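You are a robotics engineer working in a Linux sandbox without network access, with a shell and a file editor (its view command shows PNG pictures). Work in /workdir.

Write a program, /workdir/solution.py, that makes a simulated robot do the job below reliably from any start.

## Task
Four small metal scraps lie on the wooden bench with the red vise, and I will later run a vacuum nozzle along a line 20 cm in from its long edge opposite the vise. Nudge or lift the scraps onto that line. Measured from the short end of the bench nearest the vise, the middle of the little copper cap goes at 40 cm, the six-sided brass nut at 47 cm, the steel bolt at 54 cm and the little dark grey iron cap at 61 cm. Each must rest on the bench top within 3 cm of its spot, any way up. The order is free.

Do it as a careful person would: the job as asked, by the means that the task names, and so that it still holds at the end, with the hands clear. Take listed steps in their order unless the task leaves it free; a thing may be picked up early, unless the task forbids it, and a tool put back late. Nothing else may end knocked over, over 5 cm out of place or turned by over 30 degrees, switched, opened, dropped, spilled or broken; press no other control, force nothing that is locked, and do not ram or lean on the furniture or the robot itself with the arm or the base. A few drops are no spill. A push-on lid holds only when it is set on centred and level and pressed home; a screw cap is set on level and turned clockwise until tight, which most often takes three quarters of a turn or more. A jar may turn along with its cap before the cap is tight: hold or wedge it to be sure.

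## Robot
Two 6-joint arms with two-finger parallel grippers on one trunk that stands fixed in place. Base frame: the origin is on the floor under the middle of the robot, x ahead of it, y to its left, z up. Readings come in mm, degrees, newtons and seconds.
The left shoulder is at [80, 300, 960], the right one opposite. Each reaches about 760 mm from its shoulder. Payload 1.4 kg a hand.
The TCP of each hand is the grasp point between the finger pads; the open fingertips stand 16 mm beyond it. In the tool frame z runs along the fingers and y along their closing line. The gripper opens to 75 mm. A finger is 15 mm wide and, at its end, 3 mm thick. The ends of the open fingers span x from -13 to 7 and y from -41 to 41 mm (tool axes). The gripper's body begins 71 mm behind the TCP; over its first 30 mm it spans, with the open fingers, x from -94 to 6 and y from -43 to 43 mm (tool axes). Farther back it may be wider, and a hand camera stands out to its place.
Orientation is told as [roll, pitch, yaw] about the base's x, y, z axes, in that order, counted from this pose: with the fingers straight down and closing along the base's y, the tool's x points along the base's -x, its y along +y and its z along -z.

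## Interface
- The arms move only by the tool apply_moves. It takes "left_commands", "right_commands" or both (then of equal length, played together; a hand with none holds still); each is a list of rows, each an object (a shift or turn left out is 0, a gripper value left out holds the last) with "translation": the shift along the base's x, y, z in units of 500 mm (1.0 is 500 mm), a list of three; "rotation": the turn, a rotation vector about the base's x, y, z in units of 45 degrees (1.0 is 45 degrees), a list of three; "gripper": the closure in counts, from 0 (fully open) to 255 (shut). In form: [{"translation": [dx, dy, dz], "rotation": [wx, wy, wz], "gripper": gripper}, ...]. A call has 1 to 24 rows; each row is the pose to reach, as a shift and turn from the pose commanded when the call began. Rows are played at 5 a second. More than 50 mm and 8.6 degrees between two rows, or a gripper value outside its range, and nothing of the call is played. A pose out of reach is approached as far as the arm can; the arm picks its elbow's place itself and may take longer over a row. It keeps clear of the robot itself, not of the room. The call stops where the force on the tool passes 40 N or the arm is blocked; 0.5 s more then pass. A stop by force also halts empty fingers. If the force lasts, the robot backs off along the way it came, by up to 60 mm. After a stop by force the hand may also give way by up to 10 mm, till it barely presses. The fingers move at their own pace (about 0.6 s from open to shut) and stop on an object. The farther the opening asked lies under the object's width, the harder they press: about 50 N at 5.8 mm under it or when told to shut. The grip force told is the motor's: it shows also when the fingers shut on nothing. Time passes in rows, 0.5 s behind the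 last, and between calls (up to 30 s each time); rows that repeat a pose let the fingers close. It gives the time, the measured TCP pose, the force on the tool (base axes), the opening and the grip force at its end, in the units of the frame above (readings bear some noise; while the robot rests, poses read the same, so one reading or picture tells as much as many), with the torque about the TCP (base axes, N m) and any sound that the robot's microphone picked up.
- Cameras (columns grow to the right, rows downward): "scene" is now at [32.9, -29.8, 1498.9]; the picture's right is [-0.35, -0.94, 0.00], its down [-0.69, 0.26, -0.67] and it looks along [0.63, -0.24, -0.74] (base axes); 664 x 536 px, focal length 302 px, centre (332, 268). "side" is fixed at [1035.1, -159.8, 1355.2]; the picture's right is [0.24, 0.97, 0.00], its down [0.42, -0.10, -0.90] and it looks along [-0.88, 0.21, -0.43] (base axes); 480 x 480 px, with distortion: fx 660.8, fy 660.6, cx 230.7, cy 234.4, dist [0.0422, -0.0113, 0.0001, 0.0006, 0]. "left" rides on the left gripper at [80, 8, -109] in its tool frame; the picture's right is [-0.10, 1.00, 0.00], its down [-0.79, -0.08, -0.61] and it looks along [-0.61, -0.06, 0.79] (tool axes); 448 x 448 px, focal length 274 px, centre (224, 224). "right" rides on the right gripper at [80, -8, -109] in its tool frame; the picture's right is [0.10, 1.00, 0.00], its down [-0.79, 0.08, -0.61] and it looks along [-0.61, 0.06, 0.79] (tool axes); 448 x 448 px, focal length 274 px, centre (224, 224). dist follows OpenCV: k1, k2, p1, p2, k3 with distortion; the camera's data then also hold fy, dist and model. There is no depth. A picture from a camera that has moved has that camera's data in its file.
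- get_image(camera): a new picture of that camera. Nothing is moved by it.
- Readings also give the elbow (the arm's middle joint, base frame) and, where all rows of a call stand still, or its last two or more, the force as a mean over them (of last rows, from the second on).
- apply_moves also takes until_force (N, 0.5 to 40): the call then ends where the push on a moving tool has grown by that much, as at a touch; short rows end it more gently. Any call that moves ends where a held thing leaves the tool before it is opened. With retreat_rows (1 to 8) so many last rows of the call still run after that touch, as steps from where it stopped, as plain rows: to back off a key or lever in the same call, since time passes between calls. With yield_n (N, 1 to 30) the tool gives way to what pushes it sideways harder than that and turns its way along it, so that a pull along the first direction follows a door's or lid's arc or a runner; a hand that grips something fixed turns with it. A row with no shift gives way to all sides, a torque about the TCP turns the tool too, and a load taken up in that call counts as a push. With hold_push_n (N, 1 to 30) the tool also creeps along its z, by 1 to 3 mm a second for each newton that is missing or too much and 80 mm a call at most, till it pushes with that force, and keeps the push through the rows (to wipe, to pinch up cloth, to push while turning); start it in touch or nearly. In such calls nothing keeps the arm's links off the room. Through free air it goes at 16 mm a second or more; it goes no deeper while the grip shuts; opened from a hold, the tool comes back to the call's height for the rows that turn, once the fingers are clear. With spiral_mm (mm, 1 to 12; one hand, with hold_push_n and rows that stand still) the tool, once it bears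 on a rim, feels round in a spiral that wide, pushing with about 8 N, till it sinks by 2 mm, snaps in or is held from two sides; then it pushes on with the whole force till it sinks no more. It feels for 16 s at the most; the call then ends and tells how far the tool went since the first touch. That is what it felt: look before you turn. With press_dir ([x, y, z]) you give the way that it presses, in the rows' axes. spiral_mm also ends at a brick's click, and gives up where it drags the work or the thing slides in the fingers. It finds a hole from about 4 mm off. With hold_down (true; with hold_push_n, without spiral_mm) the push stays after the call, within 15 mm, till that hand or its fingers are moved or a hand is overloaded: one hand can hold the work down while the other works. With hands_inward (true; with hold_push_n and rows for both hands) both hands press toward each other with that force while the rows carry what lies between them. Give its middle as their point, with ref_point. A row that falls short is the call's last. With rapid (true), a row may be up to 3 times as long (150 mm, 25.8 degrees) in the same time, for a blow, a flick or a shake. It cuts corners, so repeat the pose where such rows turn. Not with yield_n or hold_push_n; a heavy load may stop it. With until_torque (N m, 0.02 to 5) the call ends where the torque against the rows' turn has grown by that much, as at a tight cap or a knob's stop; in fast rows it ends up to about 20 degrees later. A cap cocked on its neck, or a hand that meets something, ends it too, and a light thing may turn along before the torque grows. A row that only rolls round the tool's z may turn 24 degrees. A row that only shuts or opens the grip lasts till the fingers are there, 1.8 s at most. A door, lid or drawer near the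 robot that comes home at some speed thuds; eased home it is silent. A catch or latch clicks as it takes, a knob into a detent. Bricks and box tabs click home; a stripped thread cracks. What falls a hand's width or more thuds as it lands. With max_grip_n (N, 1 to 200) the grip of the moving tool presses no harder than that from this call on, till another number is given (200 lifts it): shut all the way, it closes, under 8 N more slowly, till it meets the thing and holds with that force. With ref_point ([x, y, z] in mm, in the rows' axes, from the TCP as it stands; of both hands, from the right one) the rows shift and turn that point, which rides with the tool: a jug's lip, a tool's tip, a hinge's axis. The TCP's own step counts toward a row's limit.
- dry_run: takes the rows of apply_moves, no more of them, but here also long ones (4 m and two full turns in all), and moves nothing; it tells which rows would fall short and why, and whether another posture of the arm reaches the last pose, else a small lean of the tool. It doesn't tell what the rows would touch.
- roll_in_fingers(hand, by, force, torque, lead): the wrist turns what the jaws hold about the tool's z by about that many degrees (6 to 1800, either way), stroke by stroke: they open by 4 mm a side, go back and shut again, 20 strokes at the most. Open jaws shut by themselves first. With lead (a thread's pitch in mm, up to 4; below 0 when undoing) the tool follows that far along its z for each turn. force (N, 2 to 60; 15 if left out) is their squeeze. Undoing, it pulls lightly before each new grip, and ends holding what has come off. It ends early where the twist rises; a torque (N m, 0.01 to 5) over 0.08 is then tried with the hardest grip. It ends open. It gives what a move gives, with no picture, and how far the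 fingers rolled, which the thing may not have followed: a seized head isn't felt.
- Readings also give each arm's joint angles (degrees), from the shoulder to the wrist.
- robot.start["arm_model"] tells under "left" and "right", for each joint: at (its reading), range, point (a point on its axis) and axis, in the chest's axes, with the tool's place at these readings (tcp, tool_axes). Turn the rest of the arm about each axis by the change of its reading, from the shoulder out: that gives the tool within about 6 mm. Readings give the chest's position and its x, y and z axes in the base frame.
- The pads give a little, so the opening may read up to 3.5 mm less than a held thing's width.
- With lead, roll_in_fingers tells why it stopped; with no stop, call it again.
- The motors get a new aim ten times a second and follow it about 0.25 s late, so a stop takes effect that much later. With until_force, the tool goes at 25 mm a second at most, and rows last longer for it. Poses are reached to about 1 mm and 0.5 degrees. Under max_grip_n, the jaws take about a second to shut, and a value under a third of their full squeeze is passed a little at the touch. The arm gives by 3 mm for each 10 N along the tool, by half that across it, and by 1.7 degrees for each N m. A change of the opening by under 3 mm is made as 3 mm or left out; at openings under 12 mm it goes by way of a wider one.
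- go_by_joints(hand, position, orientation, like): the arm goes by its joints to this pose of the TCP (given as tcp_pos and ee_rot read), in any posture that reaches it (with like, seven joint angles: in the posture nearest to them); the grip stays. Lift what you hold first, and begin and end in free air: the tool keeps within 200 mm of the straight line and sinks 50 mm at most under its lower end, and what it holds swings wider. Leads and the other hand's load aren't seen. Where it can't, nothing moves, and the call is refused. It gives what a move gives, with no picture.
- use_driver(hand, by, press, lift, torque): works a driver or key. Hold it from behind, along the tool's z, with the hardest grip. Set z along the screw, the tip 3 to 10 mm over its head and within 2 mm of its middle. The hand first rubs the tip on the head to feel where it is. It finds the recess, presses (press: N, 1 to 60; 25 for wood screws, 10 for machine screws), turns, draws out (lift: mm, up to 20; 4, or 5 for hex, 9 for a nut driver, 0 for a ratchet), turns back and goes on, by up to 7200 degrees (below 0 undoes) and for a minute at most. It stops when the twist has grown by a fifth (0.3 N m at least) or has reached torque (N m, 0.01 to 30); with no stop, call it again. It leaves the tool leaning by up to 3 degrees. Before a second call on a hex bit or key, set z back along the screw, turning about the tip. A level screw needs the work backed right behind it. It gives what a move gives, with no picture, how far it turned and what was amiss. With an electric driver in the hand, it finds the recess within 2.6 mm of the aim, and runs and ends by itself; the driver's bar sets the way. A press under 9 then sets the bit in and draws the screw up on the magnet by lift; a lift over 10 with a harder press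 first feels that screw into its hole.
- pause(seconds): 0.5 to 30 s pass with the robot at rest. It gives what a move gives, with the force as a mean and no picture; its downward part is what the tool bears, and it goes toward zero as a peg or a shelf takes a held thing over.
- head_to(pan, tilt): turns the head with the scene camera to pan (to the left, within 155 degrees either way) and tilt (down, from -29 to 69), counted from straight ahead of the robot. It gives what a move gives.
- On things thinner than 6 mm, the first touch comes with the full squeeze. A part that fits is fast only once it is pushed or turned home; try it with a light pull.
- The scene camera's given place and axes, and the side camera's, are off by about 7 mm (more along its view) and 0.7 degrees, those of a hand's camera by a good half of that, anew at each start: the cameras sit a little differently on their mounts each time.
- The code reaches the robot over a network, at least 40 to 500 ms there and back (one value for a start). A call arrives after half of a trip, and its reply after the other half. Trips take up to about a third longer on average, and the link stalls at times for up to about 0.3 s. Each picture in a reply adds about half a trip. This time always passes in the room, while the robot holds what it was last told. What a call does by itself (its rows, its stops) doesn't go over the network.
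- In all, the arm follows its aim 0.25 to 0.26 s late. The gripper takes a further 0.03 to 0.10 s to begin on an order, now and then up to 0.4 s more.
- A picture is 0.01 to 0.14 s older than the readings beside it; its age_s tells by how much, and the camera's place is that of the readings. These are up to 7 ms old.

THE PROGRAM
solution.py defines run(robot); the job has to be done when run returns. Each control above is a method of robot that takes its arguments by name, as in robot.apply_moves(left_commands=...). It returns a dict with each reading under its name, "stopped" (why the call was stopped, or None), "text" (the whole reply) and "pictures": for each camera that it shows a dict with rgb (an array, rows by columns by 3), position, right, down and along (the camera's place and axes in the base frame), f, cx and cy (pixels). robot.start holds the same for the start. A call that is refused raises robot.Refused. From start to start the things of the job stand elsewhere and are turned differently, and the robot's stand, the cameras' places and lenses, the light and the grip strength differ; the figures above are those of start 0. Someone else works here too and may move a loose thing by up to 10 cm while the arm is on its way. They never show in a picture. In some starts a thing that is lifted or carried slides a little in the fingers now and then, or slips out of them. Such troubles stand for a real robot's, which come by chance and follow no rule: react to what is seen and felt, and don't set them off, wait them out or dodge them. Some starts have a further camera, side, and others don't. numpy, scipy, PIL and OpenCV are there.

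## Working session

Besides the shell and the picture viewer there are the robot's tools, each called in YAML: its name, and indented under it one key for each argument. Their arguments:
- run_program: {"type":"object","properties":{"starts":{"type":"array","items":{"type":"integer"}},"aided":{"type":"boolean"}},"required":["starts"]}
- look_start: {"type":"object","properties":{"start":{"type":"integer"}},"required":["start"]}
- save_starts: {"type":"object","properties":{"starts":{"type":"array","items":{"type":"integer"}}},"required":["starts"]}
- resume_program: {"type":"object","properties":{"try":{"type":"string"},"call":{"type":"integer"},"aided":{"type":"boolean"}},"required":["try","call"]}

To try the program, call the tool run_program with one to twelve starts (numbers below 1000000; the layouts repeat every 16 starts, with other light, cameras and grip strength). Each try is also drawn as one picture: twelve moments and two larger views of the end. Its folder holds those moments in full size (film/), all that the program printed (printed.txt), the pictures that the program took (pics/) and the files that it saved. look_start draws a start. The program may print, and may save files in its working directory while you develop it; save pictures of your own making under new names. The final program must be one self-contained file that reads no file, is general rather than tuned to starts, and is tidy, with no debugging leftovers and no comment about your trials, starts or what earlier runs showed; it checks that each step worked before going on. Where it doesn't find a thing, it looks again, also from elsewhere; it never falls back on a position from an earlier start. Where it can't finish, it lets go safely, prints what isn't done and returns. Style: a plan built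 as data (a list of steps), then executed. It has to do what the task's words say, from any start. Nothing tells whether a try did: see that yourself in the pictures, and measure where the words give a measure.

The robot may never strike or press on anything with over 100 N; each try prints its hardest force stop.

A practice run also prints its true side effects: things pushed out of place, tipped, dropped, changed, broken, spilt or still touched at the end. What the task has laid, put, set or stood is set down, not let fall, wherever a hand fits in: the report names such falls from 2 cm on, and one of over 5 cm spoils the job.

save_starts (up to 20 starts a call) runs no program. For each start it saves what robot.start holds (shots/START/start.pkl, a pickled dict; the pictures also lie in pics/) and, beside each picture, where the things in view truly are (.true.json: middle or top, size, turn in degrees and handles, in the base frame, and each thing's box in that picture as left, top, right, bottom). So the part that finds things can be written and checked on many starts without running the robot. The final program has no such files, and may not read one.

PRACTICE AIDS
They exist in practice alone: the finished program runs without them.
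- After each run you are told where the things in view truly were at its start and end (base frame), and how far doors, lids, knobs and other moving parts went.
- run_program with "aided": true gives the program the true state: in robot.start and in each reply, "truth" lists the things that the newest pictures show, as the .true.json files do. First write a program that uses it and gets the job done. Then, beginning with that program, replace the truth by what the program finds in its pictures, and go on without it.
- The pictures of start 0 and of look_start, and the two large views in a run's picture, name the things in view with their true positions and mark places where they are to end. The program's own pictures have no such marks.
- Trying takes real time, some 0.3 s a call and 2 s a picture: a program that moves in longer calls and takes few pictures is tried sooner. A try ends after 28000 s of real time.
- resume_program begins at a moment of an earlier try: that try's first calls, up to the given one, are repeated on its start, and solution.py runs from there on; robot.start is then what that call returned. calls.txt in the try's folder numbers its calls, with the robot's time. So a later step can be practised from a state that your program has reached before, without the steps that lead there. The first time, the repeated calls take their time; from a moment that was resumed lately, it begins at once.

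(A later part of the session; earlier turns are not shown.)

```bash
cd /workdir; cat > kin.py <<'E'
import numpy as np, pickle
from scipy.spatial.transform import Rotation as Rot
from scipy.optimize import least_squares
class Arm:
    def __init__(s, m, chest=np.array([0,0,960.])):
        k=[0,1,3,4,5,6]
        s.at=np.array(m['at'])[k]; s.rng=np.array(m['range'])[k]
        s.pt=np.array(m['point'])[k]+chest; s.ax=np.array(m['axis'])[k]; s.ax/=np.linalg.norm(s.ax,axis=1)[:,None]
        s.tcp=np.array(m['tcp'])+chest; s.R0=np.array(m['tool_axes']).T
    def fk(s,q):
        R=np.eye(3); t=np.zeros(3); P=[]
        for i in range(6):
            P.append(R@s.pt[i]+t)
            Ri=Rot.from_rotvec(s.ax[i]*np.radians(q[i]-s.at[i])).as_matrix()
            t=R@(s.pt[i]-Ri@s.pt[i])+t; R=R@Ri
        return R@s.tcp+t, R@s.R0, np.array(P)
    def ik(s,p,R,q0=None):
        def f(q):
            a,b,_=s.fk(q); return np.r_[a-p,200*Rot.from_matrix(b@R.T).as_rotvec()]
        r=least_squares(f,s.at if q0 is None else q0,bounds=(s.rng[:,0]+2,s.rng[:,1]-2))
        return r.x,np.linalg.norm(r.fun)
D=np.diag([-1.,1,-1])
def ori(yaw,tilt,roll=0): return Rot.from_euler('ZYX',[yaw,-tilt,roll],degrees=True).as_matrix()@D
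if __name__=='__main__':
    d=pickle.load(open('shots/0/start.pkl','rb'))
    A=Arm(d['arm_model']['right'])
    print(ori(0,45))
    for yaw in [0,20,40,60,80,100,120,140,160]:
        row=[]
        for tilt in [-75,-60,-45,-30,-15,0,15,30,40,45,50]:
            R=ori(yaw,tilt); best=0
            q=A.at.copy(); q[5]=-min(yaw,110)
            for r in range(300,800,10):
                p=np.array([60+r,-300,908.])-R@np.array([0,0,10.])
                q2,e=A.ik(p,R,q)
                if e<1: best=r;q=q2
                elif best: break
            row.append(best)
        print(yaw,row)
E
python3 kin.py
python3 -c "
import pickle,cv2,numpy as np
d=pickle.load(open('shots/0/start.pkl','rb'));e=pickle.load(open('shots/4/start.pkl','rb'))
a=d['pictures']['scene']['rgb'][170:370,290:490,::-1]; b=e['pictures']['scene']['rgb'][170:370,320:520,::-1]
cv2.imwrite('z.png',cv2.resize(np.hstack([a,b]),None,fx=3,fy=3,interpolation=cv2.INTER_CUBIC))"
```

```text
[[-0.70710678  0.          0.70710678]
 [ 0.          1.          0.        ]
 [-0.70710678  0.         -0.70710678]]
0 [0, 0, 0, 0, 330, 440, 510, 590, 630, 650, 680]
20 [0, 0, 0, 0, 340, 440, 510, 580, 620, 650, 670]
40 [0, 0, 0, 0, 360, 440, 510, 560, 600, 620, 630]
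60 [0, 0, 0, 330, 400, 460, 500, 540, 560, 570, 580]
80 [0, 0, 360, 410, 450, 470, 480, 500, 500, 500, 500]
100 [340, 490, 510, 510, 500, 480, 460, 430, 0, 0, 0]
120 [470, 610, 600, 570, 540, 500, 0, 0, 0, 0, 0]
140 [0, 0, 0, 0, 0, 0, 0, 0, 0, 0, 0]
160 [0, 0, 0, 0, 0, 0, 0, 0, 0, 0, 0]
```

View /workdir/z.png

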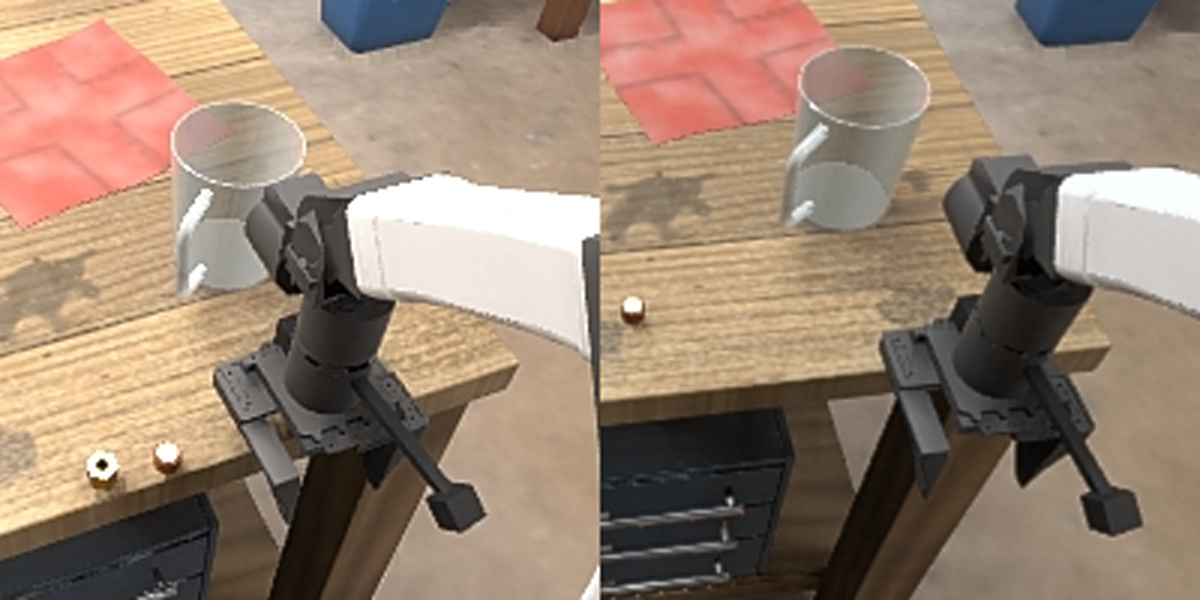

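```bash
cd /workdir; cat > solution.py <<'E'
import numpy as np, pickle, time
from scipy.spatial.transform import Rotation as Rot
D=np.diag([-1.,1,-1])
def ori(yaw,tilt): return Rot.from_euler('ZY',[yaw,-tilt],degrees=True).as_matrix()@D
class R:
    def __init__(s,robot): s.r=robot; s.st=robot.start; s.log=[]
    def pose(s,h): return np.array(s.st[h+'_tcp_pos']), Rot.from_euler('xyz',s.st[h+'_ee_rot'],degrees=True).as_matrix()@D
    def go(s,h,p,Rm=None,grip=None,step=40,**kw):
        p0,R0=s.pose(h); d=np.array(p)-p0
        w=np.zeros(3) if Rm is None else Rot.from_matrix(Rm@R0.T).as_rotvec(degrees=True)
        n=min(24,int(max(np.linalg.norm(d)/step,np.linalg.norm(w)/7,2))+1)
        rows=[{'translation':list(d*(i+1)/n/500),'rotation':list(w*(i+1)/n/45),**({} if grip is None else {'gripper':grip})} for i in range(n)]
        s.st=s.r.apply_moves(**{h+'_commands':rows},**kw)
        print(h,np.round(p),'->',s.st[h+'_tcp_pos'],s.st[h+'_ee_rot'],s.st[h+'_contact_force'],s.st[h+'_width'],s.st['stopped'],s.st['time_s'],list(s.st.get('pictures',{})))
    def pic(s,c,tag):
        o=s.r.get_image(camera=c); s.log.append((tag,c,o)); return o
def run(robot):
    r=R(robot)
    for h,sg in (('left',1),('right',-1)):
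        p,_=r.pose(h); r.go(h,p+[0,0,130])
    print(r.st['text'])
    for h,sg in (('left',1),('right',-1)):
        r.go(h,[200,sg*450,1030],ori(sg*40,0))
    o=robot.head_to(pan=0,tilt=50); print(o['text'], list(o['pictures']))
    o=r.pic('scene','park'); print(o['text']); print(o.keys())
    T={t['name']:t for t in o['truth']}
    for h,sg,names in (('right',-1,['copper end cap','flare nut']),('left',1,['ten millimeter bolt','iron end cap'])):
        r.go(h,[300,sg*100,1080],ori(-sg*20,0)); r.pic(h,'survey')
        r.go(h,[430,sg*60,1100],ori(-sg*20,15)); r.pic(h,'survey')
        for n in names:
            c=np.array(T[n]['centre']); yaw=np.degrees(np.arctan2(c[1]-sg*300,c[0]-60))
            for tilt,up in ((35,90),(35,40)):
                r.go(h,c+[0,0,10+up],ori(yaw,tilt),grip=80); r.pic(h,n)
            r.go(h,c+[0,0,100])
        if h=='left':
            for tilt in (0,20,35,45,50):
                for g in (80,255):
                    r.go(h,[450 if tilt<10 else 500,230,935],ori(-10,tilt),grip=g)
                    r.go(h,[450 if tilt<10 else 500,230,911],step=1,until_force=2)
                    if tilt==50: r.pic('scene','tilt'); r.pic('side','tilt'); r.pic(h,'tilt')
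                    r.go(h,[450 if tilt<10 else 500,230,950])
            print(r.st['text'])
        r.go(h,[300,sg*200,1050],ori(0,10),grip=0)
        r.go(h,[200,sg*450,1030],ori(sg*40,0))
    pickle.dump(r.log,open('log.pkl','wb'))
E
```

```text
(no output)
```

run_program:
  starts: [0]
  aided: true

```text
start 0: the program ran to its end; ended at 86 s after 74 calls; force stops 0; side effects: none; picture: runs/002_start0/film.png
truly, at the start (base frame, mm): copper end cap middle [364.0, -187.0, 908.0], turned 150.0 degrees; island bench top top [825.0, 450.0, 900.0], turned 90.0 degrees; flare nut middle [369.0, -137.0, 909.0], turned -32.0 degrees; ten millimeter bolt middle [400.0, 52.0, 908.0], turned 120.0 degrees; iron end cap middle [469.0, 114.0, 908.0], turned -127.0 degrees; oil measuring jug middle [535.0, -302.0, 965.0], turned 130.0 degrees; greasy sprocket middle [600.0, 300.0, 910.0], turned 90.0 degrees; greasy pulley middle [650.0, 460.0, 916.0], turned 90.0 degrees
truly, at the end (base frame, mm): copper end cap middle [364.0, -187.0, 908.0], turned 150.0 degrees; island bench top top [825.0, 450.0, 900.0], turned 90.0 degrees; flare nut middle [369.0, -137.0, 909.0], turned -32.0 degrees; ten millimeter bolt middle [400.0, 52.0, 908.0], turned 120.0 degrees; iron end cap middle [469.0, 114.0, 908.0], turned -127.0 degrees; oil measuring jug middle [535.0, -302.0, 965.0], turned 130.0 degrees; greasy sprocket middle [600.0, 300.0, 910.0], turned 90.0 degrees
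truly, parts that move: idler arm bearing slides from 0 (shut) to 10 (open) mm: 0 at the start, 0 to 0 on the way, 0 at the end
commanded pose now lies on the row's line, as far along as the tool got 66.8 []
left [500 230 950] -> [498.6, 230.5, 945.2] [-0.1, -45.3, -9.8] [1.5, 0.0, -2.2] 51.5 None 68.1 []
left [500 230 935] -> [501.2, 230.2, 946.7] [0.0, -46.0, -9.9] [-0.3, 0.5, 1.7] 0.0 None 69.4 []
left [500 230 911] -> [501.1, 229.0, 944.8] [0.0, -45.9, -9.9] [0.2, -0.5, 0.9] 0.0 stopped in row 3 (left hand): the force on the tool changed by as much as was asked; the commanded pose now lies on the row's line, as far along as the tool got 70.7 []
left [500 230 950] -> [498.7, 230.6, 943.9] [0.0, -45.3, -9.8] [-0.3, -0.1, -2.1] 0.0 None 71.9 []
left [500 230 935] -> [501.1, 229.7, 939.5] [0.1, -49.6, -10.2] [6.8, -0.6, -0.1] 51.8 None 73.2 []
left [500 230 911] -> [501.0, 229.1, 938.1] [0.0, -49.8, -10.1] [-0.7, 0.6, 0.8] 51.8 stopped in row 3 (left hand): the force on the tool changed by as much as was asked; the commanded pose now lies on the row's line, as far along as the tool got 74.6 []
left [500 230 950] -> [498.2, 231.2, 942.5] [0.1, -49.4, -10.0] [0.1, -0.3, -5.1] 51.8 None 76.8 []
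left [500 230 935] -> [501.4, 230.2, 942.8] [0.0, -50.7, -10.2] [3.5, 0.3, 1.5] 0.0 None 78.1 []
left [500 230 911] -> [501.5, 229.9, 942.4] [0.0, -50.8, -10.2] [0.3, -0.2, -0.7] 0.0 stopped in row 3 (left hand): the force on the tool changed by as much as was asked; the commanded pose now lies on the row's line, as far along as the tool got 79.3 []
left [500 230 950] -> [499.0, 230.7, 941.9] [-0.1, -50.0, -10.1] [2.1, 0.1, -1.9] 0.0 None 81.5 []
time_s: 81.5
left_tcp_pos: [499.0, 230.7, 941.9]
left_ee_rot: [-0.1, -50.0, -10.1]
left_contact_force: [2.1, 0.1, -1.9]
left_moment: [0.03, -0.05, -0.03]
left_width: 0.0
left_grip_force: 36.2
left_joint angles: [8.6, 7.4, 0.0, 117.7, 4.9, 88.8, -1.0]
left_elbow: [113.0, 292.0, 1222.0]
right_tcp_pos: [200.8, -450.1, 1031.6]
right_ee_rot: [-0.1, 0.1, -40.4]
right_contact_force: [0.3, 0.7, -0.9]
right_moment: [-0.02, -0.01, -0.07]
right_width: 75.0
right_grip_force: 0.0
right_joint angles: [-45.6, -3.8, 0.0, 96.5, 87.4, 90.1, -5.2]
right_elbow: [62.0, -302.1, 1223.2]
left joints allow a turn about the tool's z of: [120.0, -120.0]
chest position: [-0.1, 0.1, 960.1]
chest axes: [[1.0, 0.0, 0.0], [0.0, 1.0, 0.0], [0.0, 0.0, 1.0]]
head pan, tilt: [0.1, 50.1]
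left [ 300  200 1050] -> [301.8, 202.9, 1057.1] [0.1, -11.3, -0.4] [0.3, 1.4, -1.6] 75.0 None 83.4 []
left [ 200  450 1030] -> [197.0, 447.1, 1030.9] [0.1, 0.1, 40.3] [-1.2, -3.1, -2.3] 75.0 None 85.5 []
```

```bash
cd /workdir; ls . runs runs/002_start0 runs/002_start0/pics; cut -c1-200 runs/002_start0/printed.txt | grep -v "^left_\|^right_\|^chest" | head -90
```

```text
.:
kin.py
m0.png
m1.png
m2.png
m3.png
mont.py
pics
runs
shots
solution.py
start0
z.png

runs:
002_start0

runs/002_start0:
calls.txt
film
film.png
log.pkl
pics
printed.txt
solution.py

runs/002_start0/pics:
000_left.json
000_left.png
000_right.json
000_right.png
000_scene.json
000_scene.png
000_side.json
000_side.png
007_scene.json
007_scene.png
009_right.json
009_right.png
011_right.json
011_right.png
014_right.json
014_right.png
016_right.json
016_right.png
019_right.json
019_right.png
022_right.json
022_right.png
028_left.json
028_left.png
030_left.json
030_left.png
033_left.json
033_left.png
035_left.json
035_left.png
038_left.json
038_left.png
041_left.json
041_left.png
075_scene.json
075_scene.png
076_side.json
076_side.png
077_left.json
077_left.png
081_scene.json
081_scene.png
082_side.json
082_side.png
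083_left.json
083_left.png
left [ 305.  300. 1015.] -> [306.2, 299.9, 1012.8] [-0.5, 0.5, 0.0] [-4.5, 1.2, -4.2] 75.0 None 1.4 []
right [ 306. -300. 1014.] -> [304.8, -299.4, 1009.5] [-0.4, 0.4, 0.6] [-1.3, 0.4, -3.5] 75.0 None 3.0 []
time_s: 3.0
right joints allow a turn about the tool's z of: [120.0, -120.0]
head pan, tilt: [-20.7, 47.9]
left [ 200  450 1030] -> [197.4, 449.4, 1032.0] [0.2, -0.5, 39.9] [-1.6, -3.3, -1.8] 75.0 None 4.8 []
right [ 200 -450 1030] -> [199.8, -449.5, 1034.4] [-0.5, -0.7, -40.3] [0.7, -0.4, 0.4] 75.0 None 6.8 []
time_s: 8.2
head pan, tilt: [0.1, 50.1] []
taken
dict_keys(['stopped', 'text', 'taken', 'truth', 'pictures'])
right [ 300 -100 1080] -> [204.9, -440.9, 1034.5] [-0.2, -0.6, -38.2] [1.1, -1.2, 1.5] 75.0 None 9.4 []
right [ 430  -60 1100] -> [321.1, -235.5, 1065.8] [2.3, -8.4, -7.5] [-4.2, -0.4, -2.8] 75.0 None 11.9 []
right [ 364. -187. 1008.] -> [366.9, -190.5, 1010.3] [-0.2, -34.7, 19.7] [4.2, 0.9, 3.9] 51.0 None 14.2 []
right [ 364. -187.  958.] -> [363.8, -185.7, 959.3] [0.1, -35.3, 20.6] [0.9, 0.2, 1.3] 51.0 None 15.9 []
right [ 364. -187. 1008.] -> [361.4, -188.1, 1000.6] [0.0, -34.8, 20.6] [-0.9, 0.4, -3.8] 51.0 None 17.4 []
right [ 369. -137. 1009.] -> [368.9, -138.0, 1013.4] [0.2, -35.7, 27.8] [-3.9, -3.0, -4.0] 51.0 None 18.8 []
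right [ 369. -137.  959.] -> [369.1, -135.8, 964.3] [0.0, -35.6, 28.0] [1.7, -0.7, 1.8] 51.0 None 20.3 []
right [ 369. -137. 1009.] -> [368.4, -137.3, 999.8] [0.0, -34.6, 27.9] [-0.5, -0.7, -2.9] 51.0 None 21.9 []
right [ 300 -200 1050] -> [300.4, -200.0, 1054.3] [0.0, -10.6, 0.5] [-2.4, 0.0, -3.7] 75.0 None 23.8 []
right [ 200 -450 1030] -> [200.7, -449.9, 1031.7] [0.0, 0.1, -40.5] [0.6, 0.1, -0.7] 75.0 None 25.9 []
left [ 300  100 1080] -> [207.7, 429.5, 1033.7] [0.2, -0.6, 35.9] [1.3, 2.0, 1.9] 75.0 None 26.9 []
left [ 430   60 1100] -> [241.9, 368.8, 1039.4] [-0.9, -2.4, 27.1] [-0.3, 1.7, -2.1] 75.0 None 28.3 []
left [ 400.   52. 1008.] -> [398.8, 53.0, 1011.1] [-0.2, -35.3, -35.5] [-1.7, 1.8, -1.1] 51.0 None 31.8 []
left [400.  52. 958.] -> [402.0, 50.9, 963.4] [0.2, -35.9, -36.2] [0.3, 0.2, 2.4] 51.0 None 33.4 []
left [ 400.   52. 1008.] -> [399.6, 52.7, 994.7] [0.2, -34.5, -36.3] [0.5, -0.2, -3.2] 51.0 None 35.0 []
left [ 469.  114. 1008.] -> [467.1, 114.4, 1015.0] [0.4, -35.9, -25.0] [-6.5, 2.7, -4.3] 51.0 None 36.4 []
left [469. 114. 958.] -> [469.5, 111.7, 961.7] [0.0, -35.3, -24.6] [-5.1, 2.3, -0.7] 51.0 None 38.3 []
left [ 469.  114. 1008.] -> [468.4, 113.3, 999.1] [-0.2, -34.5, -24.5] [-1.6, -0.1, -1.9] 51.0 None 39.9 []
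left [450 230 935] -> [450.2, 228.1, 942.8] [-0.3, -0.7, -10.1] [-9.8, 1.1, -3.1] 51.0 None 41.9 []
left [450 230 911] -> [450.9, 228.8, 942.9] [-0.3, -0.9, -10.0] [-1.5, 0.6, -0.3] 51.0 stopped in row 3 (left hand): the force on the tool changed by as much as was asked; the commanded pose now lies 
left [450 230 950] -> [450.1, 229.9, 950.8] [-0.3, -0.7, -10.0] [-2.6, 0.2, -1.2] 51.0 None 44.5 []
left [450 230 935] -> [451.2, 230.2, 939.9] [0.0, -0.5, -10.0] [-3.6, 0.7, -0.9] 0.0 None 45.8 []
left [450 230 911] -> [451.2, 230.1, 939.5] [-0.1, -0.4, -10.0] [-0.9, -0.2, -0.8] 0.0 stopped in row 2 (left hand): the force on the tool changed by as much as was asked; the commanded pose now lies 
left [450 230 950] -> [448.5, 231.4, 948.2] [0.1, 0.3, -10.0] [-3.7, -0.3, -2.2] 0.0 None 48.2 []
left [500 230 935] -> [500.9, 229.1, 932.9] [0.0, -19.5, -9.8] [1.9, 0.0, 0.8] 51.0 None 49.6 []
left [500 230 911] -> [500.9, 229.2, 932.7] [0.0, -19.5, -9.8] [0.9, -0.1, -0.2] 51.0 stopped in row 2 (left hand): the force on the tool changed by as much as was asked; the commanded pose now lies o
left [500 230 950] -> [498.3, 230.3, 941.5] [0.0, -18.9, -9.7] [-0.2, -0.8, -1.6] 51.0 None 52.0 []
left [500 230 935] -> [501.0, 230.9, 940.4] [-0.1, -20.3, -10.0] [7.5, -1.4, 1.4] 0.0 None 53.3 []
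left [500 230 911] -> [502.7, 230.4, 940.2] [0.0, -20.7, -10.1] [6.8, -0.8, 1.1] 0.0 stopped in row 1 (left hand): the force on the tool changed by as much as was asked; the commanded pose now lies on
left [500 230 950] -> [498.7, 229.9, 942.6] [0.0, -20.4, -10.2] [-3.2, 1.3, -3.1] 0.0 None 55.4 []
left [500 230 935] -> [500.7, 230.5, 939.3] [0.0, -35.0, -10.1] [4.8, -0.7, 1.3] 51.8 None 56.8 []
left [500 230 911] -> [500.4, 230.4, 935.6] [0.0, -35.1, -10.1] [3.4, -1.2, 0.0] 51.8 stopped in row 4 (left hand): the force on the tool changed by as much as was asked; the commanded pose now lies o
left [500 230 950] -> [498.5, 230.7, 943.0] [0.0, -34.6, -10.1] [-2.0, -0.5, -3.5] 51.8 None 59.7 []
left [500 230 935] -> [501.8, 229.9, 942.5] [-0.2, -35.8, -10.0] [6.3, -1.3, 1.2] 0.0 None 61.1 []
left [500 230 911] -> [501.0, 229.5, 938.0] [-0.1, -35.8, -10.0] [0.0, 0.3, 0.1] 0.0 stopped in row 6 (left hand): the force on the tool changed by as much as was asked; the commanded pose now lies on
left [500 230 950] -> [498.4, 230.7, 942.9] [-0.1, -35.1, -9.9] [-3.3, -0.5, -3.0] 0.0 None 64.3 []
left [500 230 935] -> [502.8, 229.3, 940.7] [0.1, -45.2, -9.9] [3.6, -0.4, 3.0] 51.5 None 65.6 []
left [500 230 911] -> [502.1, 229.4, 938.9] [0.2, -45.2, -9.9] [3.8, -0.2, 0.5] 51.5 stopped in row 3 (left hand): the force on the tool changed by as much as was asked; the commanded pose now lies on
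left [500 230 950] -> [498.6, 230.5, 945.2] [-0.1, -45.3, -9.8] [1.5, 0.0, -2.2] 51.5 None 68.1 []
left [500 230 935] -> [501.2, 230.2, 946.7] [0.0, -46.0, -9.9] [-0.3, 0.5, 1.7] 0.0 None 69.4 []
left [500 230 911] -> [501.1, 229.0, 944.8] [0.0, -45.9, -9.9] [0.2, -0.5, 0.9] 0.0 stopped in row 3 (left hand): the force on the tool changed by as much as was asked; the commanded pose now lies on 
left [500 230 950] -> [498.7, 230.6, 943.9] [0.0, -45.3, -9.8] [-0.3, -0.1, -2.1] 0.0 None 71.9 []
left [500 230 935] -> [501.1, 229.7, 939.5] [0.1, -49.6, -10.2] [6.8, -0.6, -0.1] 51.8 None 73.2 []
left [500 230 911] -> [501.0, 229.1, 938.1] [0.0, -49.8, -10.1] [-0.7, 0.6, 0.8] 51.8 stopped in row 3 (left hand): the force on the tool changed by as much as was asked; the commanded pose now lies o
left [500 230 950] -> [498.2, 231.2, 942.5] [0.1, -49.4, -10.0] [0.1, -0.3, -5.1] 51.8 None 76.8 []
left [500 230 935] -> [501.4, 230.2, 942.8] [0.0, -50.7, -10.2] [3.5, 0.3, 1.5] 0.0 None 78.1 []
left [500 230 911] -> [501.5, 229.9, 942.4] [0.0, -50.8, -10.2] [0.3, -0.2, -0.7] 0.0 stopped in row 3 (left hand): the force on the tool changed by as much as was asked; the commanded pose now lies o
left [500 230 950] -> [499.0, 230.7, 941.9] [-0.1, -50.0, -10.1] [2.1, 0.1, -1.9] 0.0 None 81.5 []
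time_s: 81.5
left joints allow a turn about the tool's z of: [120.0, -120.0]
head pan, tilt: [0.1, 50.1]
left [ 300  200 1050] -> [301.8, 202.9, 1057.1] [0.1, -11.3, -0.4] [0.3, 1.4, -1.6] 75.0 None 83.4 []
left [ 200  450 1030] -> [197.0, 447.1, 1030.9] [0.1, 0.1, 40.3] [-1.2, -3.1, -2.3] 75.0 None 85.5 []
```

View /workdir/runs/002_start0/film.png

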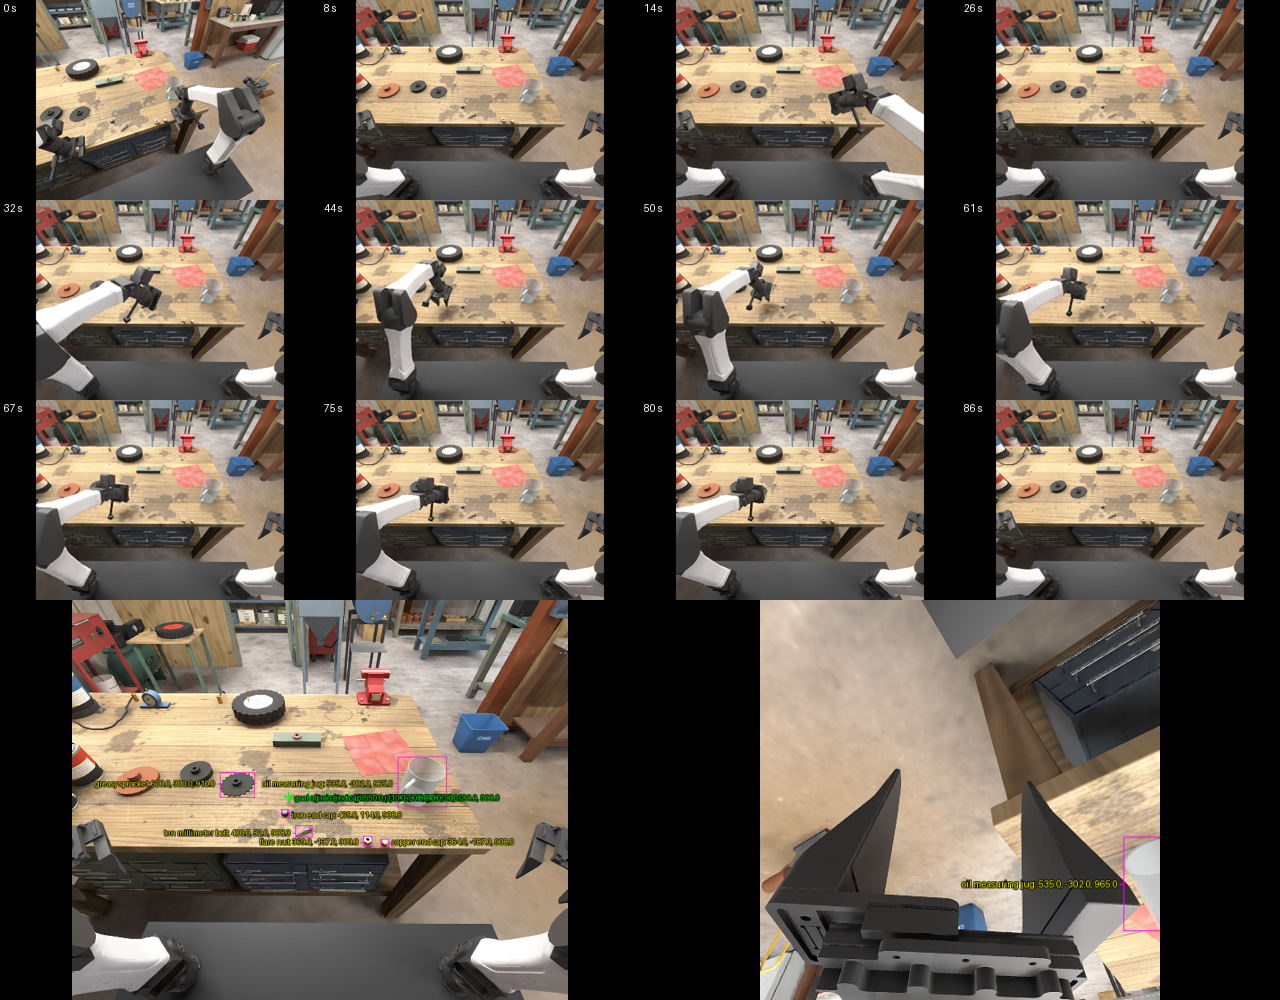

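```bash
cd /workdir; cat runs/002_start0/calls.txt | head -12 | cut -c1-200; python3 -c "
import cv2,numpy as np
P='runs/002_start0/pics/'
n=['014_right','016_right','019_right','022_right','033_left','035_left','038_left','041_left']
I=[cv2.imread(P+k+'.png')[:330] for k in n]
cv2.imwrite('z.png',np.vstack([np.hstack(I[0::2]),np.hstack(I[1::2])]))"
```

```text
1 1.4 s apply_moves
2 3.0 s apply_moves
3 4.8 s apply_moves
4 6.8 s apply_moves
5 8.2 s head_to
6 8.4 s get_image
7 9.4 s apply_moves
8 9.7 s get_image
9 11.9 s apply_moves
10 12.1 s get_image
11 14.2 s apply_moves
12 14.4 s get_image
```

View /workdir/z.png

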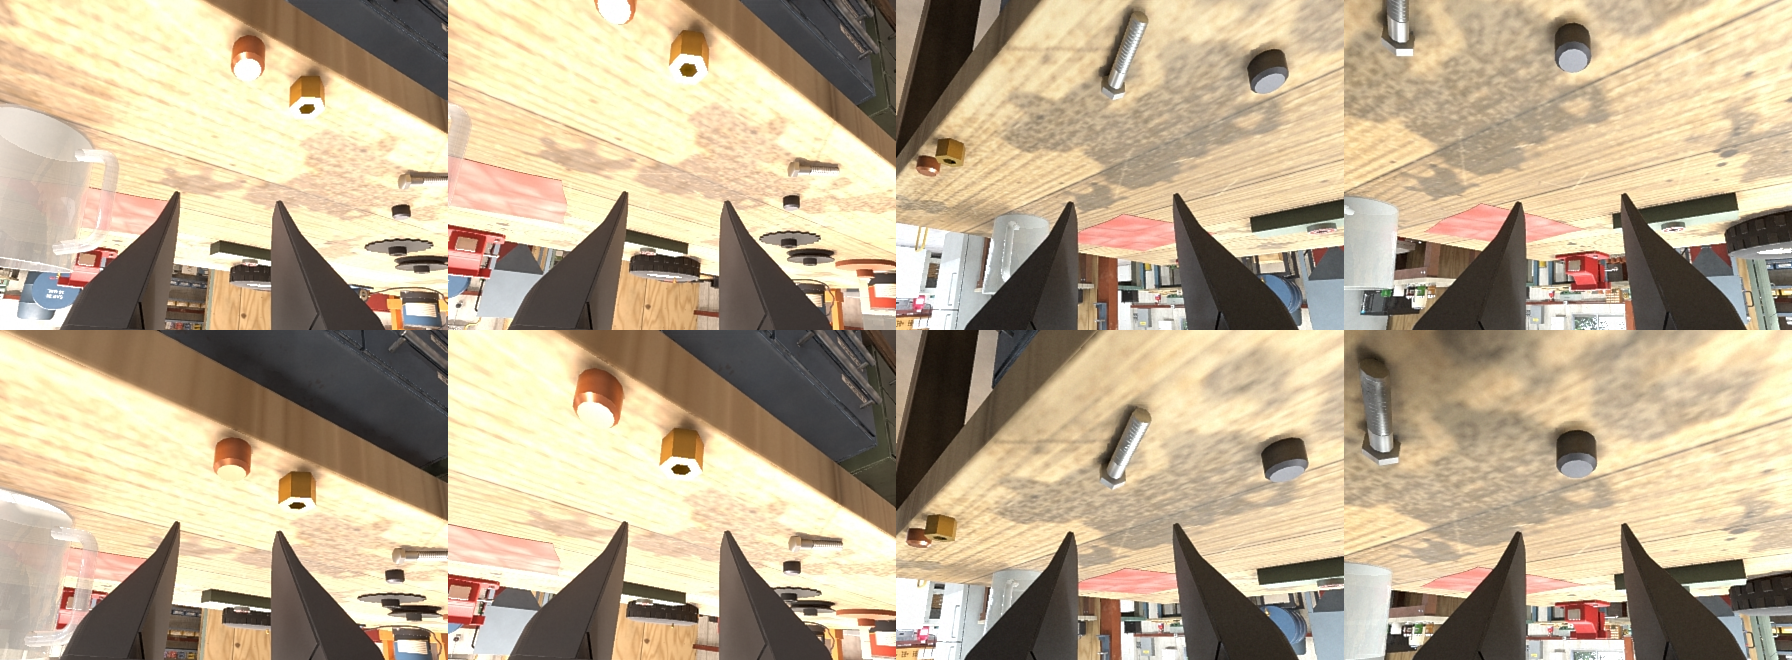

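```bash
cd /workdir; cat > solution.py <<'E'
import numpy as np, pickle, time
from scipy.spatial.transform import Rotation as Rot
D=np.diag([-1.,1,-1])
def ori(yaw,tilt): return Rot.from_euler('ZY',[yaw,-tilt],degrees=True).as_matrix()@D
class R:
    def __init__(s,robot):
        s.r=robot; s.st=robot.start; s.log=[]; s.cmd={h:s.pose(h) for h in ('left','right')}
    def pose(s,h): return np.array(s.st[h+'_tcp_pos']), Rot.from_euler('xyz',s.st[h+'_ee_rot'],degrees=True).as_matrix()@D
    def show(s,h,t): print(t,np.round(s.cmd[h][0],1),'->',s.st[h+'_tcp_pos'],s.st[h+'_ee_rot'],s.st[h+'_contact_force'],s.st[h+'_width'],str(s.st['stopped'])[:18],s.st['time_s'])
    def go(s,h,p,Rm=None,grip=None,step=40,hold=0,**kw):
        p0,R0=s.cmd[h]; d=np.array(p)-p0
        w=np.zeros(3) if Rm is None else Rot.from_matrix(Rm@R0.T).as_rotvec(degrees=True)
        n=min(24-hold,int(max(np.linalg.norm(d)/step,np.linalg.norm(w)/7,2))+1)
        rows=[{'translation':list(d*min(1,(i+1)/n)/500),'rotation':list(w*min(1,(i+1)/n)/45),**({} if grip is None else {'gripper':grip})} for i in range(n+hold)]
        s.st=s.r.apply_moves(**{h+'_commands':rows},**kw)
        s.cmd[h]=(np.array(p,float),R0 if Rm is None else Rm)
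        if s.st['stopped']: s.cmd[h]=(np.r_[p[:2],s.pose(h)[0][2]],s.cmd[h][1])
        s.show(h,'go')
    def pause(s,h,t=0.5,n=1):
        for i in range(n): s.st=s.r.pause(seconds=t); s.show(h,'  p')
def run(robot):
    r=R(robot); h='left'
    p,_=r.pose(h); r.go(h,p+[0,0,100]); r.pause(h,n=4)
    r.go(h,[430,230,980],ori(-10,0),grip=80); r.pause(h,n=3)
    for tilt,g,f,st in ((0,80,5,2),(0,190,5,1),(20,80,4,2),(35,80,6,2),(35,190,5,1),(45,80,5,2),(50,80,5,1)):
        x=430 if tilt<10 else 500
        print('tilt',tilt,g,f,st)
        r.go(h,[x,230,930],ori(-10,tilt),grip=g,hold=3); r.pause(h,n=2)
        r.go(h,[x,230,908],step=st,until_force=f); r.pause(h,n=2)
        r.go(h,[x,230,950],hold=3)
    print(r.st['text'])
    r.go(h,[560,150,930],ori(-10,40),hold=0); r.pause(h,n=3)
    for z in (926,922,920,918,916,914,912): r.go(h,[560,150,z],hold=4)
    r.go(h,[560,150,960],hold=0)
    r.go(h,[800,150,960],hold=0); print(r.st['text'])
    print(robot.dry_run(left_commands=[{'translation':[0.3,0,0]}]))
E
```

```text
(no output)
```

run_program:
  starts: [0]
  aided: true

```text
start 0: the program ran to its end; ended at 115 s after 72 calls; force stops 0; side effects: none; picture: runs/003_start0/film.png
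truly, at the start (base frame, mm): copper end cap middle [364.0, -187.0, 908.0], turned 150.0 degrees; island bench top top [825.0, 450.0, 900.0], turned 90.0 degrees; flare nut middle [369.0, -137.0, 909.0], turned -32.0 degrees; ten millimeter bolt middle [400.0, 52.0, 908.0], turned 120.0 degrees; iron end cap middle [469.0, 114.0, 908.0], turned -127.0 degrees; oil measuring jug middle [535.0, -302.0, 965.0], turned 130.0 degrees; greasy sprocket middle [600.0, 300.0, 910.0], turned 90.0 degrees; greasy pulley middle [650.0, 460.0, 916.0], turned 90.0 degrees
truly, at the end (base frame, mm): copper end cap middle [364.0, -187.0, 908.0], turned 150.0 degrees; flare nut middle [369.0, -137.0, 909.0], turned -32.0 degrees; ten millimeter bolt middle [400.0, 52.0, 908.0], turned 120.0 degrees; iron end cap middle [469.0, 114.0, 908.0], turned -127.0 degrees; greasy sprocket middle [600.0, 300.0, 910.0], turned 90.0 degrees; idler arm bearing middle [850.0, 100.0, 934.0], slid to 0.0 (shut 0.0, open 10.0); idler arm middle [850.0, 100.0, 915.0], turned 90.0 degrees; oil measuring jug middle [535.0, -302.0, 965.0], turned 130.0 degrees; greasy pulley middle [650.0, 460.0, 916.0], turned 90.0 degrees; shop rag middle [799.0, -249.0, 901.0], its own corners [[963.0, -346.0, 901.0], [899.0, -94.0, 901.0], [643.0, -155.0, 901.0], [707.0, -407.0, 901.0]], 100% lying open
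truly, parts that move: idler arm bearing slides from 0 (shut) to 10 (open) mm: 0 at the start, 0 to 0 on the way, 0 at the end; v blocks drawer slides from 0 (shut) to 265 (open) mm: 0 at the start, 0 to 0 on the way, 0 at the end
: [-0.4, -0.1, 0.6]
right_contact_force: [-0.8, 0.3, -0.6]
right_moment: [0.0, -0.01, 0.0]
right_width: 75.0
right_grip_force: 0.0
right_joint angles: [0.4, 7.9, 0.0, 118.4, 53.6, 90.4, -0.3]
right_elbow: [116.1, -299.9, 1220.9]
left joints allow a turn about the tool's z of: [120.0, -110.0]
chest position: [-0.2, 0.1, 960.1]
chest axes: [[1.0, 0.0, 0.0001], [0.0, 1.0, 0.0], [-0.0001, 0.0, 1.0]]
head pan, tilt: [-20.7, 47.9]
{'stopped': None, 'text': 'left hand would fall short: row 1 (row 1: the arm is stretched; short by 150.0 mm and 0.0 degrees; no clear posture reaches the last pose from here)', 'left hand would fall short': 'row 1 (row 1: the arm is stretched; short by 150.0 mm and 0.0 degrees; no clear posture reaches the last pose from here)', 'truth': [{'name': 'copper end cap', 'centre': [364.0, -187.0, 908.0], 'size': [20.0, 20.0, 15.0], 'yaw': 150.0, 'tilt': 0, 'foot_top_z': [900.0, 915.0]}, {'name': 'island bench top', 'top': [825.0, 450.0, 900.0], 'size': [1840.0, 910.0], 'yaw': 90.0}, {'name': 'flare nut', 'centre': [369.0, -137.0, 909.0], 'size': [24.0, 21.0, 18.0], 'yaw': -32.0, 'tilt': 0, 'foot_top_z': [900.0, 918.0]}, {'name': 'ten millimeter bolt', 'centre': [400.0, 52.0, 908.0], 'size': [52.0, 18.0, 15.0], 'yaw': 120.0, 'tilt': 0, 'foot_top_z': [900.0, 916.0]}, {'name': 'iron end cap', 'centre': [469.0, 114.0, 908.0], 'size': [21.0, 21.0, 16.0], 'yaw': -127.0, 'tilt': 0, 'foot_top_z': [900.0, 916.0]}, {'name': 'greasy sprocket', 'centre': [600.0, 300.0, 910.0], 'size': [120.0, 120.0, 20.0], 'yaw': 90.0, 'tilt': 0, 'foot_top_z':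 [900.0, 920.0]}, {'name': 'idler arm bearing', 'centre': [850.0, 100.0, 934.0], 'moves': 'slides', 'axis': [0.0, 0.0, -1.0], 'now': 0.0, 'shut_open': [0.0, 10.0]}, {'name': 'idler arm', 'centre': [850.0, 100.0, 915.0], 'size': [200.0, 60.0, 30.0], 'yaw': 90.0, 'tilt': 0, 'foot_top_z': [900.0, 930.0]}, {'name': 'oil measuring jug', 'centre': [535.0, -302.0, 965.0], 'size': [157.0, 107.0, 130.0], 'yaw': 130.0, 'tilt': 0, 'foot_top_z': [900.0, 1030.0]}, {'name': 'greasy pulley', 'centre': [650.0, 460.0, 916.0], 'size': [106.0, 106.0, 32.0], 'yaw': 90.0, 'tilt': 0, 'foot_top_z': [900.0, 932.0]}, {'name': 'shop rag', 'centre': [799.0, -249.0, 901.0], 'corners': [[643.0, -155.0, 901.0], [707.0, -407.0, 901.0], [963.0, -346.0, 901.0], [899.0, -94.0, 901.0]], 'top_z': 901.0, 'own_corners': [[963.0, -346.0, 901.0], [899.0, -94.0, 901.0], [643.0, -155.0, 901.0], [707.0, -407.0, 901.0]], 'lies_open': 1.0}], 'pictures': {}}
```

```bash
cd /workdir; d=$(ls -d runs/* | tail -1); cut -c1-400 $d/printed.txt | grep -v "^left_\|^right_\|^chest" | head -75
```

```text
go [305.2 299.6 984.6] -> [305.7, 299.9, 981.7] [-0.5, 1.0, -0.1] [-2.2, 0.8, -3.7] 75.0 None 1.3
  p [305.2 299.6 984.6] -> [305.7, 300.1, 981.7] [-0.5, 1.0, -0.1] [-0.2, 0.1, -2.4] 75.0 None 2.6
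  p [305.2 299.6 984.6] -> [305.7, 300.1, 981.7] [-0.5, 1.0, -0.1] [-0.7, 1.0, -1.7] 75.0 None 3.9
  p [305.2 299.6 984.6] -> [305.7, 300.1, 981.7] [-0.5, 1.0, -0.1] [-0.2, 0.2, -2.7] 75.0 None 5.0
  p [305.2 299.6 984.6] -> [305.7, 300.1, 981.7] [-0.5, 1.0, -0.1] [-0.4, -0.1, -2.2] 75.0 None 6.2
go [430. 230. 980.] -> [429.9, 231.6, 980.5] [-0.2, -0.3, -9.6] [-9.9, 2.6, -4.1] 51.0 None 7.7
  p [430. 230. 980.] -> [430.1, 231.5, 980.5] [-0.2, -0.4, -9.6] [-5.1, 1.6, -2.1] 51.0 None 8.9
  p [430. 230. 980.] -> [430.1, 231.5, 980.5] [-0.2, -0.4, -9.6] [-4.0, 1.7, -1.9] 51.0 None 10.1
  p [430. 230. 980.] -> [430.1, 231.5, 980.5] [-0.2, -0.4, -9.6] [-4.5, 1.1, -2.2] 51.0 None 11.3
tilt 0 80 5 2
go [430. 230. 930.] -> [430.7, 230.6, 929.4] [-0.2, 0.1, -9.6] [3.2, 0.1, 1.0] 51.0 None 13.2
  p [430. 230. 930.] -> [430.7, 230.6, 929.4] [-0.2, 0.1, -9.6] [3.0, -0.3, 0.2] 51.0 None 14.4
  p [430. 230. 930.] -> [430.7, 230.6, 929.4] [-0.2, 0.1, -9.6] [4.0, 0.0, 1.0] 51.0 None 15.7
go [430.  230.  921.6] -> [429.6, 231.0, 921.6] [-0.2, 0.3, -9.6] [2.0, 1.5, 0.2] 51.0 stopped in row 5 ( 17.3
  p [430.  230.  921.6] -> [429.6, 231.0, 921.6] [-0.2, 0.3, -9.6] [1.0, 0.3, 0.2] 51.0 None 18.5
  p [430.  230.  921.6] -> [429.6, 231.0, 921.6] [-0.2, 0.3, -9.6] [2.5, 0.8, -0.7] 51.0 None 19.7
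go [430. 230. 950.] -> [428.5, 231.2, 947.3] [-0.2, 0.7, -9.6] [-0.5, 0.0, -1.1] 51.0 None 21.6
tilt 0 190 5 1
go [430. 230. 930.] -> [431.3, 230.4, 932.9] [0.0, 0.0, -9.8] [2.2, 0.8, 1.3] 19.0 None 23.5
  p [430. 230. 930.] -> [431.3, 230.4, 932.9] [0.0, 0.0, -9.8] [1.8, -0.1, 0.7] 19.0 None 24.7
  p [430. 230. 930.] -> [431.3, 230.4, 932.9] [0.0, 0.0, -9.8] [2.4, 0.0, 1.3] 19.0 None 25.9
go [430.  230.  930.5] -> [429.2, 230.7, 930.5] [-0.1, 0.5, -9.7] [-2.2, 0.3, -1.7] 19.0 stopped in row 4 ( 27.4
  p [430.  230.  930.5] -> [429.2, 230.7, 930.6] [-0.1, 0.5, -9.7] [-2.2, 0.5, -1.4] 19.0 None 28.5
  p [430.  230.  930.5] -> [429.2, 230.7, 930.6] [-0.1, 0.5, -9.7] [-2.1, 0.3, -1.8] 19.0 None 29.8
go [430. 230. 950.] -> [429.2, 231.1, 949.8] [-0.1, 0.5, -9.7] [-2.3, 0.7, -1.9] 19.0 None 31.7
tilt 20 80 4 2
go [500. 230. 930.] -> [497.7, 229.1, 927.3] [0.0, -19.3, -9.7] [4.4, -1.1, 0.0] 51.0 None 33.6
  p [500. 230. 930.] -> [497.7, 229.1, 927.3] [0.0, -19.3, -9.7] [3.5, -0.9, 0.5] 51.0 None 34.8
  p [500. 230. 930.] -> [497.7, 229.1, 927.3] [0.0, -19.3, -9.7] [5.0, -1.8, 0.7] 51.0 None 36.0
go [500.  230.  924.9] -> [497.8, 229.4, 924.9] [0.0, -19.4, -9.8] [-0.6, -0.2, -1.4] 51.0 stopped in row 3 ( 37.3
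  p [500.  230.  924.9] -> [497.9, 229.4, 925.0] [0.0, -19.4, -9.7] [1.0, -0.3, -0.6] 51.0 None 38.5
  p [500.  230.  924.9] -> [497.9, 229.4, 925.0] [0.0, -19.4, -9.7] [1.6, -1.3, 0.4] 51.0 None 39.7
go [500. 230. 950.] -> [498.7, 229.8, 952.4] [0.0, -19.3, -9.7] [-2.7, -0.2, -1.5] 51.0 None 42.5
tilt 35 80 6 2
go [500. 230. 930.] -> [499.8, 229.4, 935.6] [0.2, -34.5, -10.1] [4.0, -1.5, 0.3] 51.0 None 44.4
  p [500. 230. 930.] -> [499.8, 229.4, 935.6] [0.2, -34.5, -10.1] [4.8, -1.4, 0.7] 51.0 None 45.6
  p [500. 230. 930.] -> [499.8, 229.4, 935.6] [0.2, -34.5, -10.1] [4.8, -0.7, 0.2] 51.0 None 46.8
go [500.  230.  930.2] -> [499.7, 229.6, 930.2] [0.2, -34.8, -10.1] [0.1, 0.5, -1.2] 51.0 stopped in row 6 ( 48.6
  p [500.  230.  930.2] -> [499.7, 229.6, 930.2] [0.2, -34.8, -10.1] [-0.3, -0.6, -1.0] 51.0 None 49.8
  p [500.  230.  930.2] -> [499.7, 229.6, 930.2] [0.2, -34.8, -10.1] [-0.4, -0.8, -0.2] 51.0 None 51.0
go [500. 230. 950.] -> [497.9, 230.4, 942.9] [0.2, -34.1, -10.1] [-0.7, -1.0, -2.0] 51.0 None 52.9
tilt 35 190 5 1
go [500. 230. 930.] -> [500.3, 230.4, 935.2] [0.1, -35.2, -10.0] [1.8, 0.0, 1.4] 19.0 None 54.8
  p [500. 230. 930.] -> [500.3, 230.4, 935.2] [0.1, -35.2, -10.0] [1.2, -1.3, 1.4] 19.0 None 56.0
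  p [500. 230. 930.] -> [500.3, 230.4, 935.2] [0.1, -35.2, -10.0] [1.3, -1.3, 0.6] 19.0 None 57.1
go [500. 230. 908.] -> [501.4, 229.9, 917.1] [0.2, -35.7, -10.0] [0.6, -0.1, 1.7] 19.0 None 62.5
  p [500. 230. 908.] -> [501.4, 229.9, 917.1] [0.2, -35.7, -10.0] [-0.6, -0.7, 1.5] 19.0 None 63.6
  p [500. 230. 908.] -> [501.4, 229.9, 917.1] [0.2, -35.7, -10.0] [0.0, -0.4, 2.3] 19.0 None 64.8
go [500. 230. 950.] -> [499.3, 230.3, 945.4] [0.1, -34.3, -10.0] [0.8, 0.2, -2.4] 19.0 None 66.7
tilt 45 80 5 2
go [500. 230. 930.] -> [500.8, 230.2, 930.2] [0.4, -44.5, -10.2] [3.3, -0.9, 0.2] 51.0 None 68.6
  p [500. 230. 930.] -> [500.8, 230.2, 930.2] [0.4, -44.5, -10.2] [4.0, -1.3, 0.3] 51.0 None 69.8
  p [500. 230. 930.] -> [500.8, 230.2, 930.2] [0.4, -44.5, -10.2] [4.4, -2.0, 0.4] 51.0 None 71.0
go [500. 230. 908.] -> [501.9, 230.3, 916.2] [0.3, -45.6, -10.1] [0.2, -1.0, 1.2] 51.0 None 74.3
  p [500. 230. 908.] -> [501.9, 230.3, 916.2] [0.3, -45.6, -10.1] [0.8, -0.6, 1.4] 51.0 None 75.5
  p [500. 230. 908.] -> [501.9, 230.3, 916.2] [0.3, -45.6, -10.1] [0.7, -0.3, 1.5] 51.0 None 76.6
go [500. 230. 950.] -> [499.5, 231.3, 945.4] [0.3, -44.5, -10.0] [0.1, -1.1, -2.5] 51.0 None 78.5
tilt 50 80 5 1
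go [500. 230. 930.] -> [499.8, 230.2, 928.2] [0.2, -49.4, -10.2] [3.3, 0.1, -0.8] 51.0 None 80.5
  p [500. 230. 930.] -> [499.8, 230.2, 928.3] [0.2, -49.4, -10.2] [2.9, -1.3, 1.5] 51.0 None 81.6
  p [500. 230. 930.] -> [499.8, 230.2, 928.3] [0.2, -49.4, -10.2] [2.8, -1.1, 0.1] 51.0 None 82.8
go [500. 230. 908.] -> [501.4, 230.2, 915.1] [0.2, -50.4, -10.2] [-0.4, -1.4, 1.7] 51.0 None 88.2
  p [500. 230. 908.] -> [501.4, 230.2, 915.1] [0.2, -50.4, -10.2] [-1.5, -0.4, 1.5] 51.0 None 89.3
  p [500. 230. 908.] -> [501.4, 230.2, 915.1] [0.2, -50.4, -10.2] [0.3, -0.6, 2.2] 51.0 None 90.5
go [500. 230. 950.] -> [499.4, 231.0, 944.2] [0.2, -49.3, -10.1] [-0.9, 0.7, -2.6] 51.0 None 92.5
time_s: 92.5
left joints allow a turn about the tool's z of: [120.0, -120.0]
head pan, tilt: [-20.7, 47.9]
go [560. 150. 930.] -> [558.8, 152.2, 934.6] [0.2, -40.6, -10.4] [-7.5, 2.9, -2.6] 51.0 None 93.7
  p [560. 150. 930.] -> [558.8, 152.0, 934.8] [0.1, -40.7, -10.4] [-6.3, 2.3, -1.8] 51.0 None 94.9
  p [560. 150. 930.] -> [558.8, 152.0, 934.8] [0.1, -40.7, -10.4] [-5.6, 2.8, -1.6] 51.0 None 96.1
  p [560. 150. 930.] -> [558.8, 152.0, 934.8] [0.1, -40.7, -10.4] [-5.5, 2.5, -1.4] 51.0 None 97.3
go [560. 150. 926.] -> [560.0, 151.8, 932.6] [0.2, -40.5, -10.4] [-1.7, 0.3, 0.5] 51.0 None 99.4
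go [560. 150. 922.] -> [561.0, 151.3, 931.0] [0.1, -40.6, -10.4] [-2.5, 1.3, 0.4] 51.0 None 101.5
go [560. 150. 920.] -> [560.6, 151.5, 927.9] [0.1, -40.6, -10.4] [-1.0, 1.1, 0.7] 51.0 None 103.6
```

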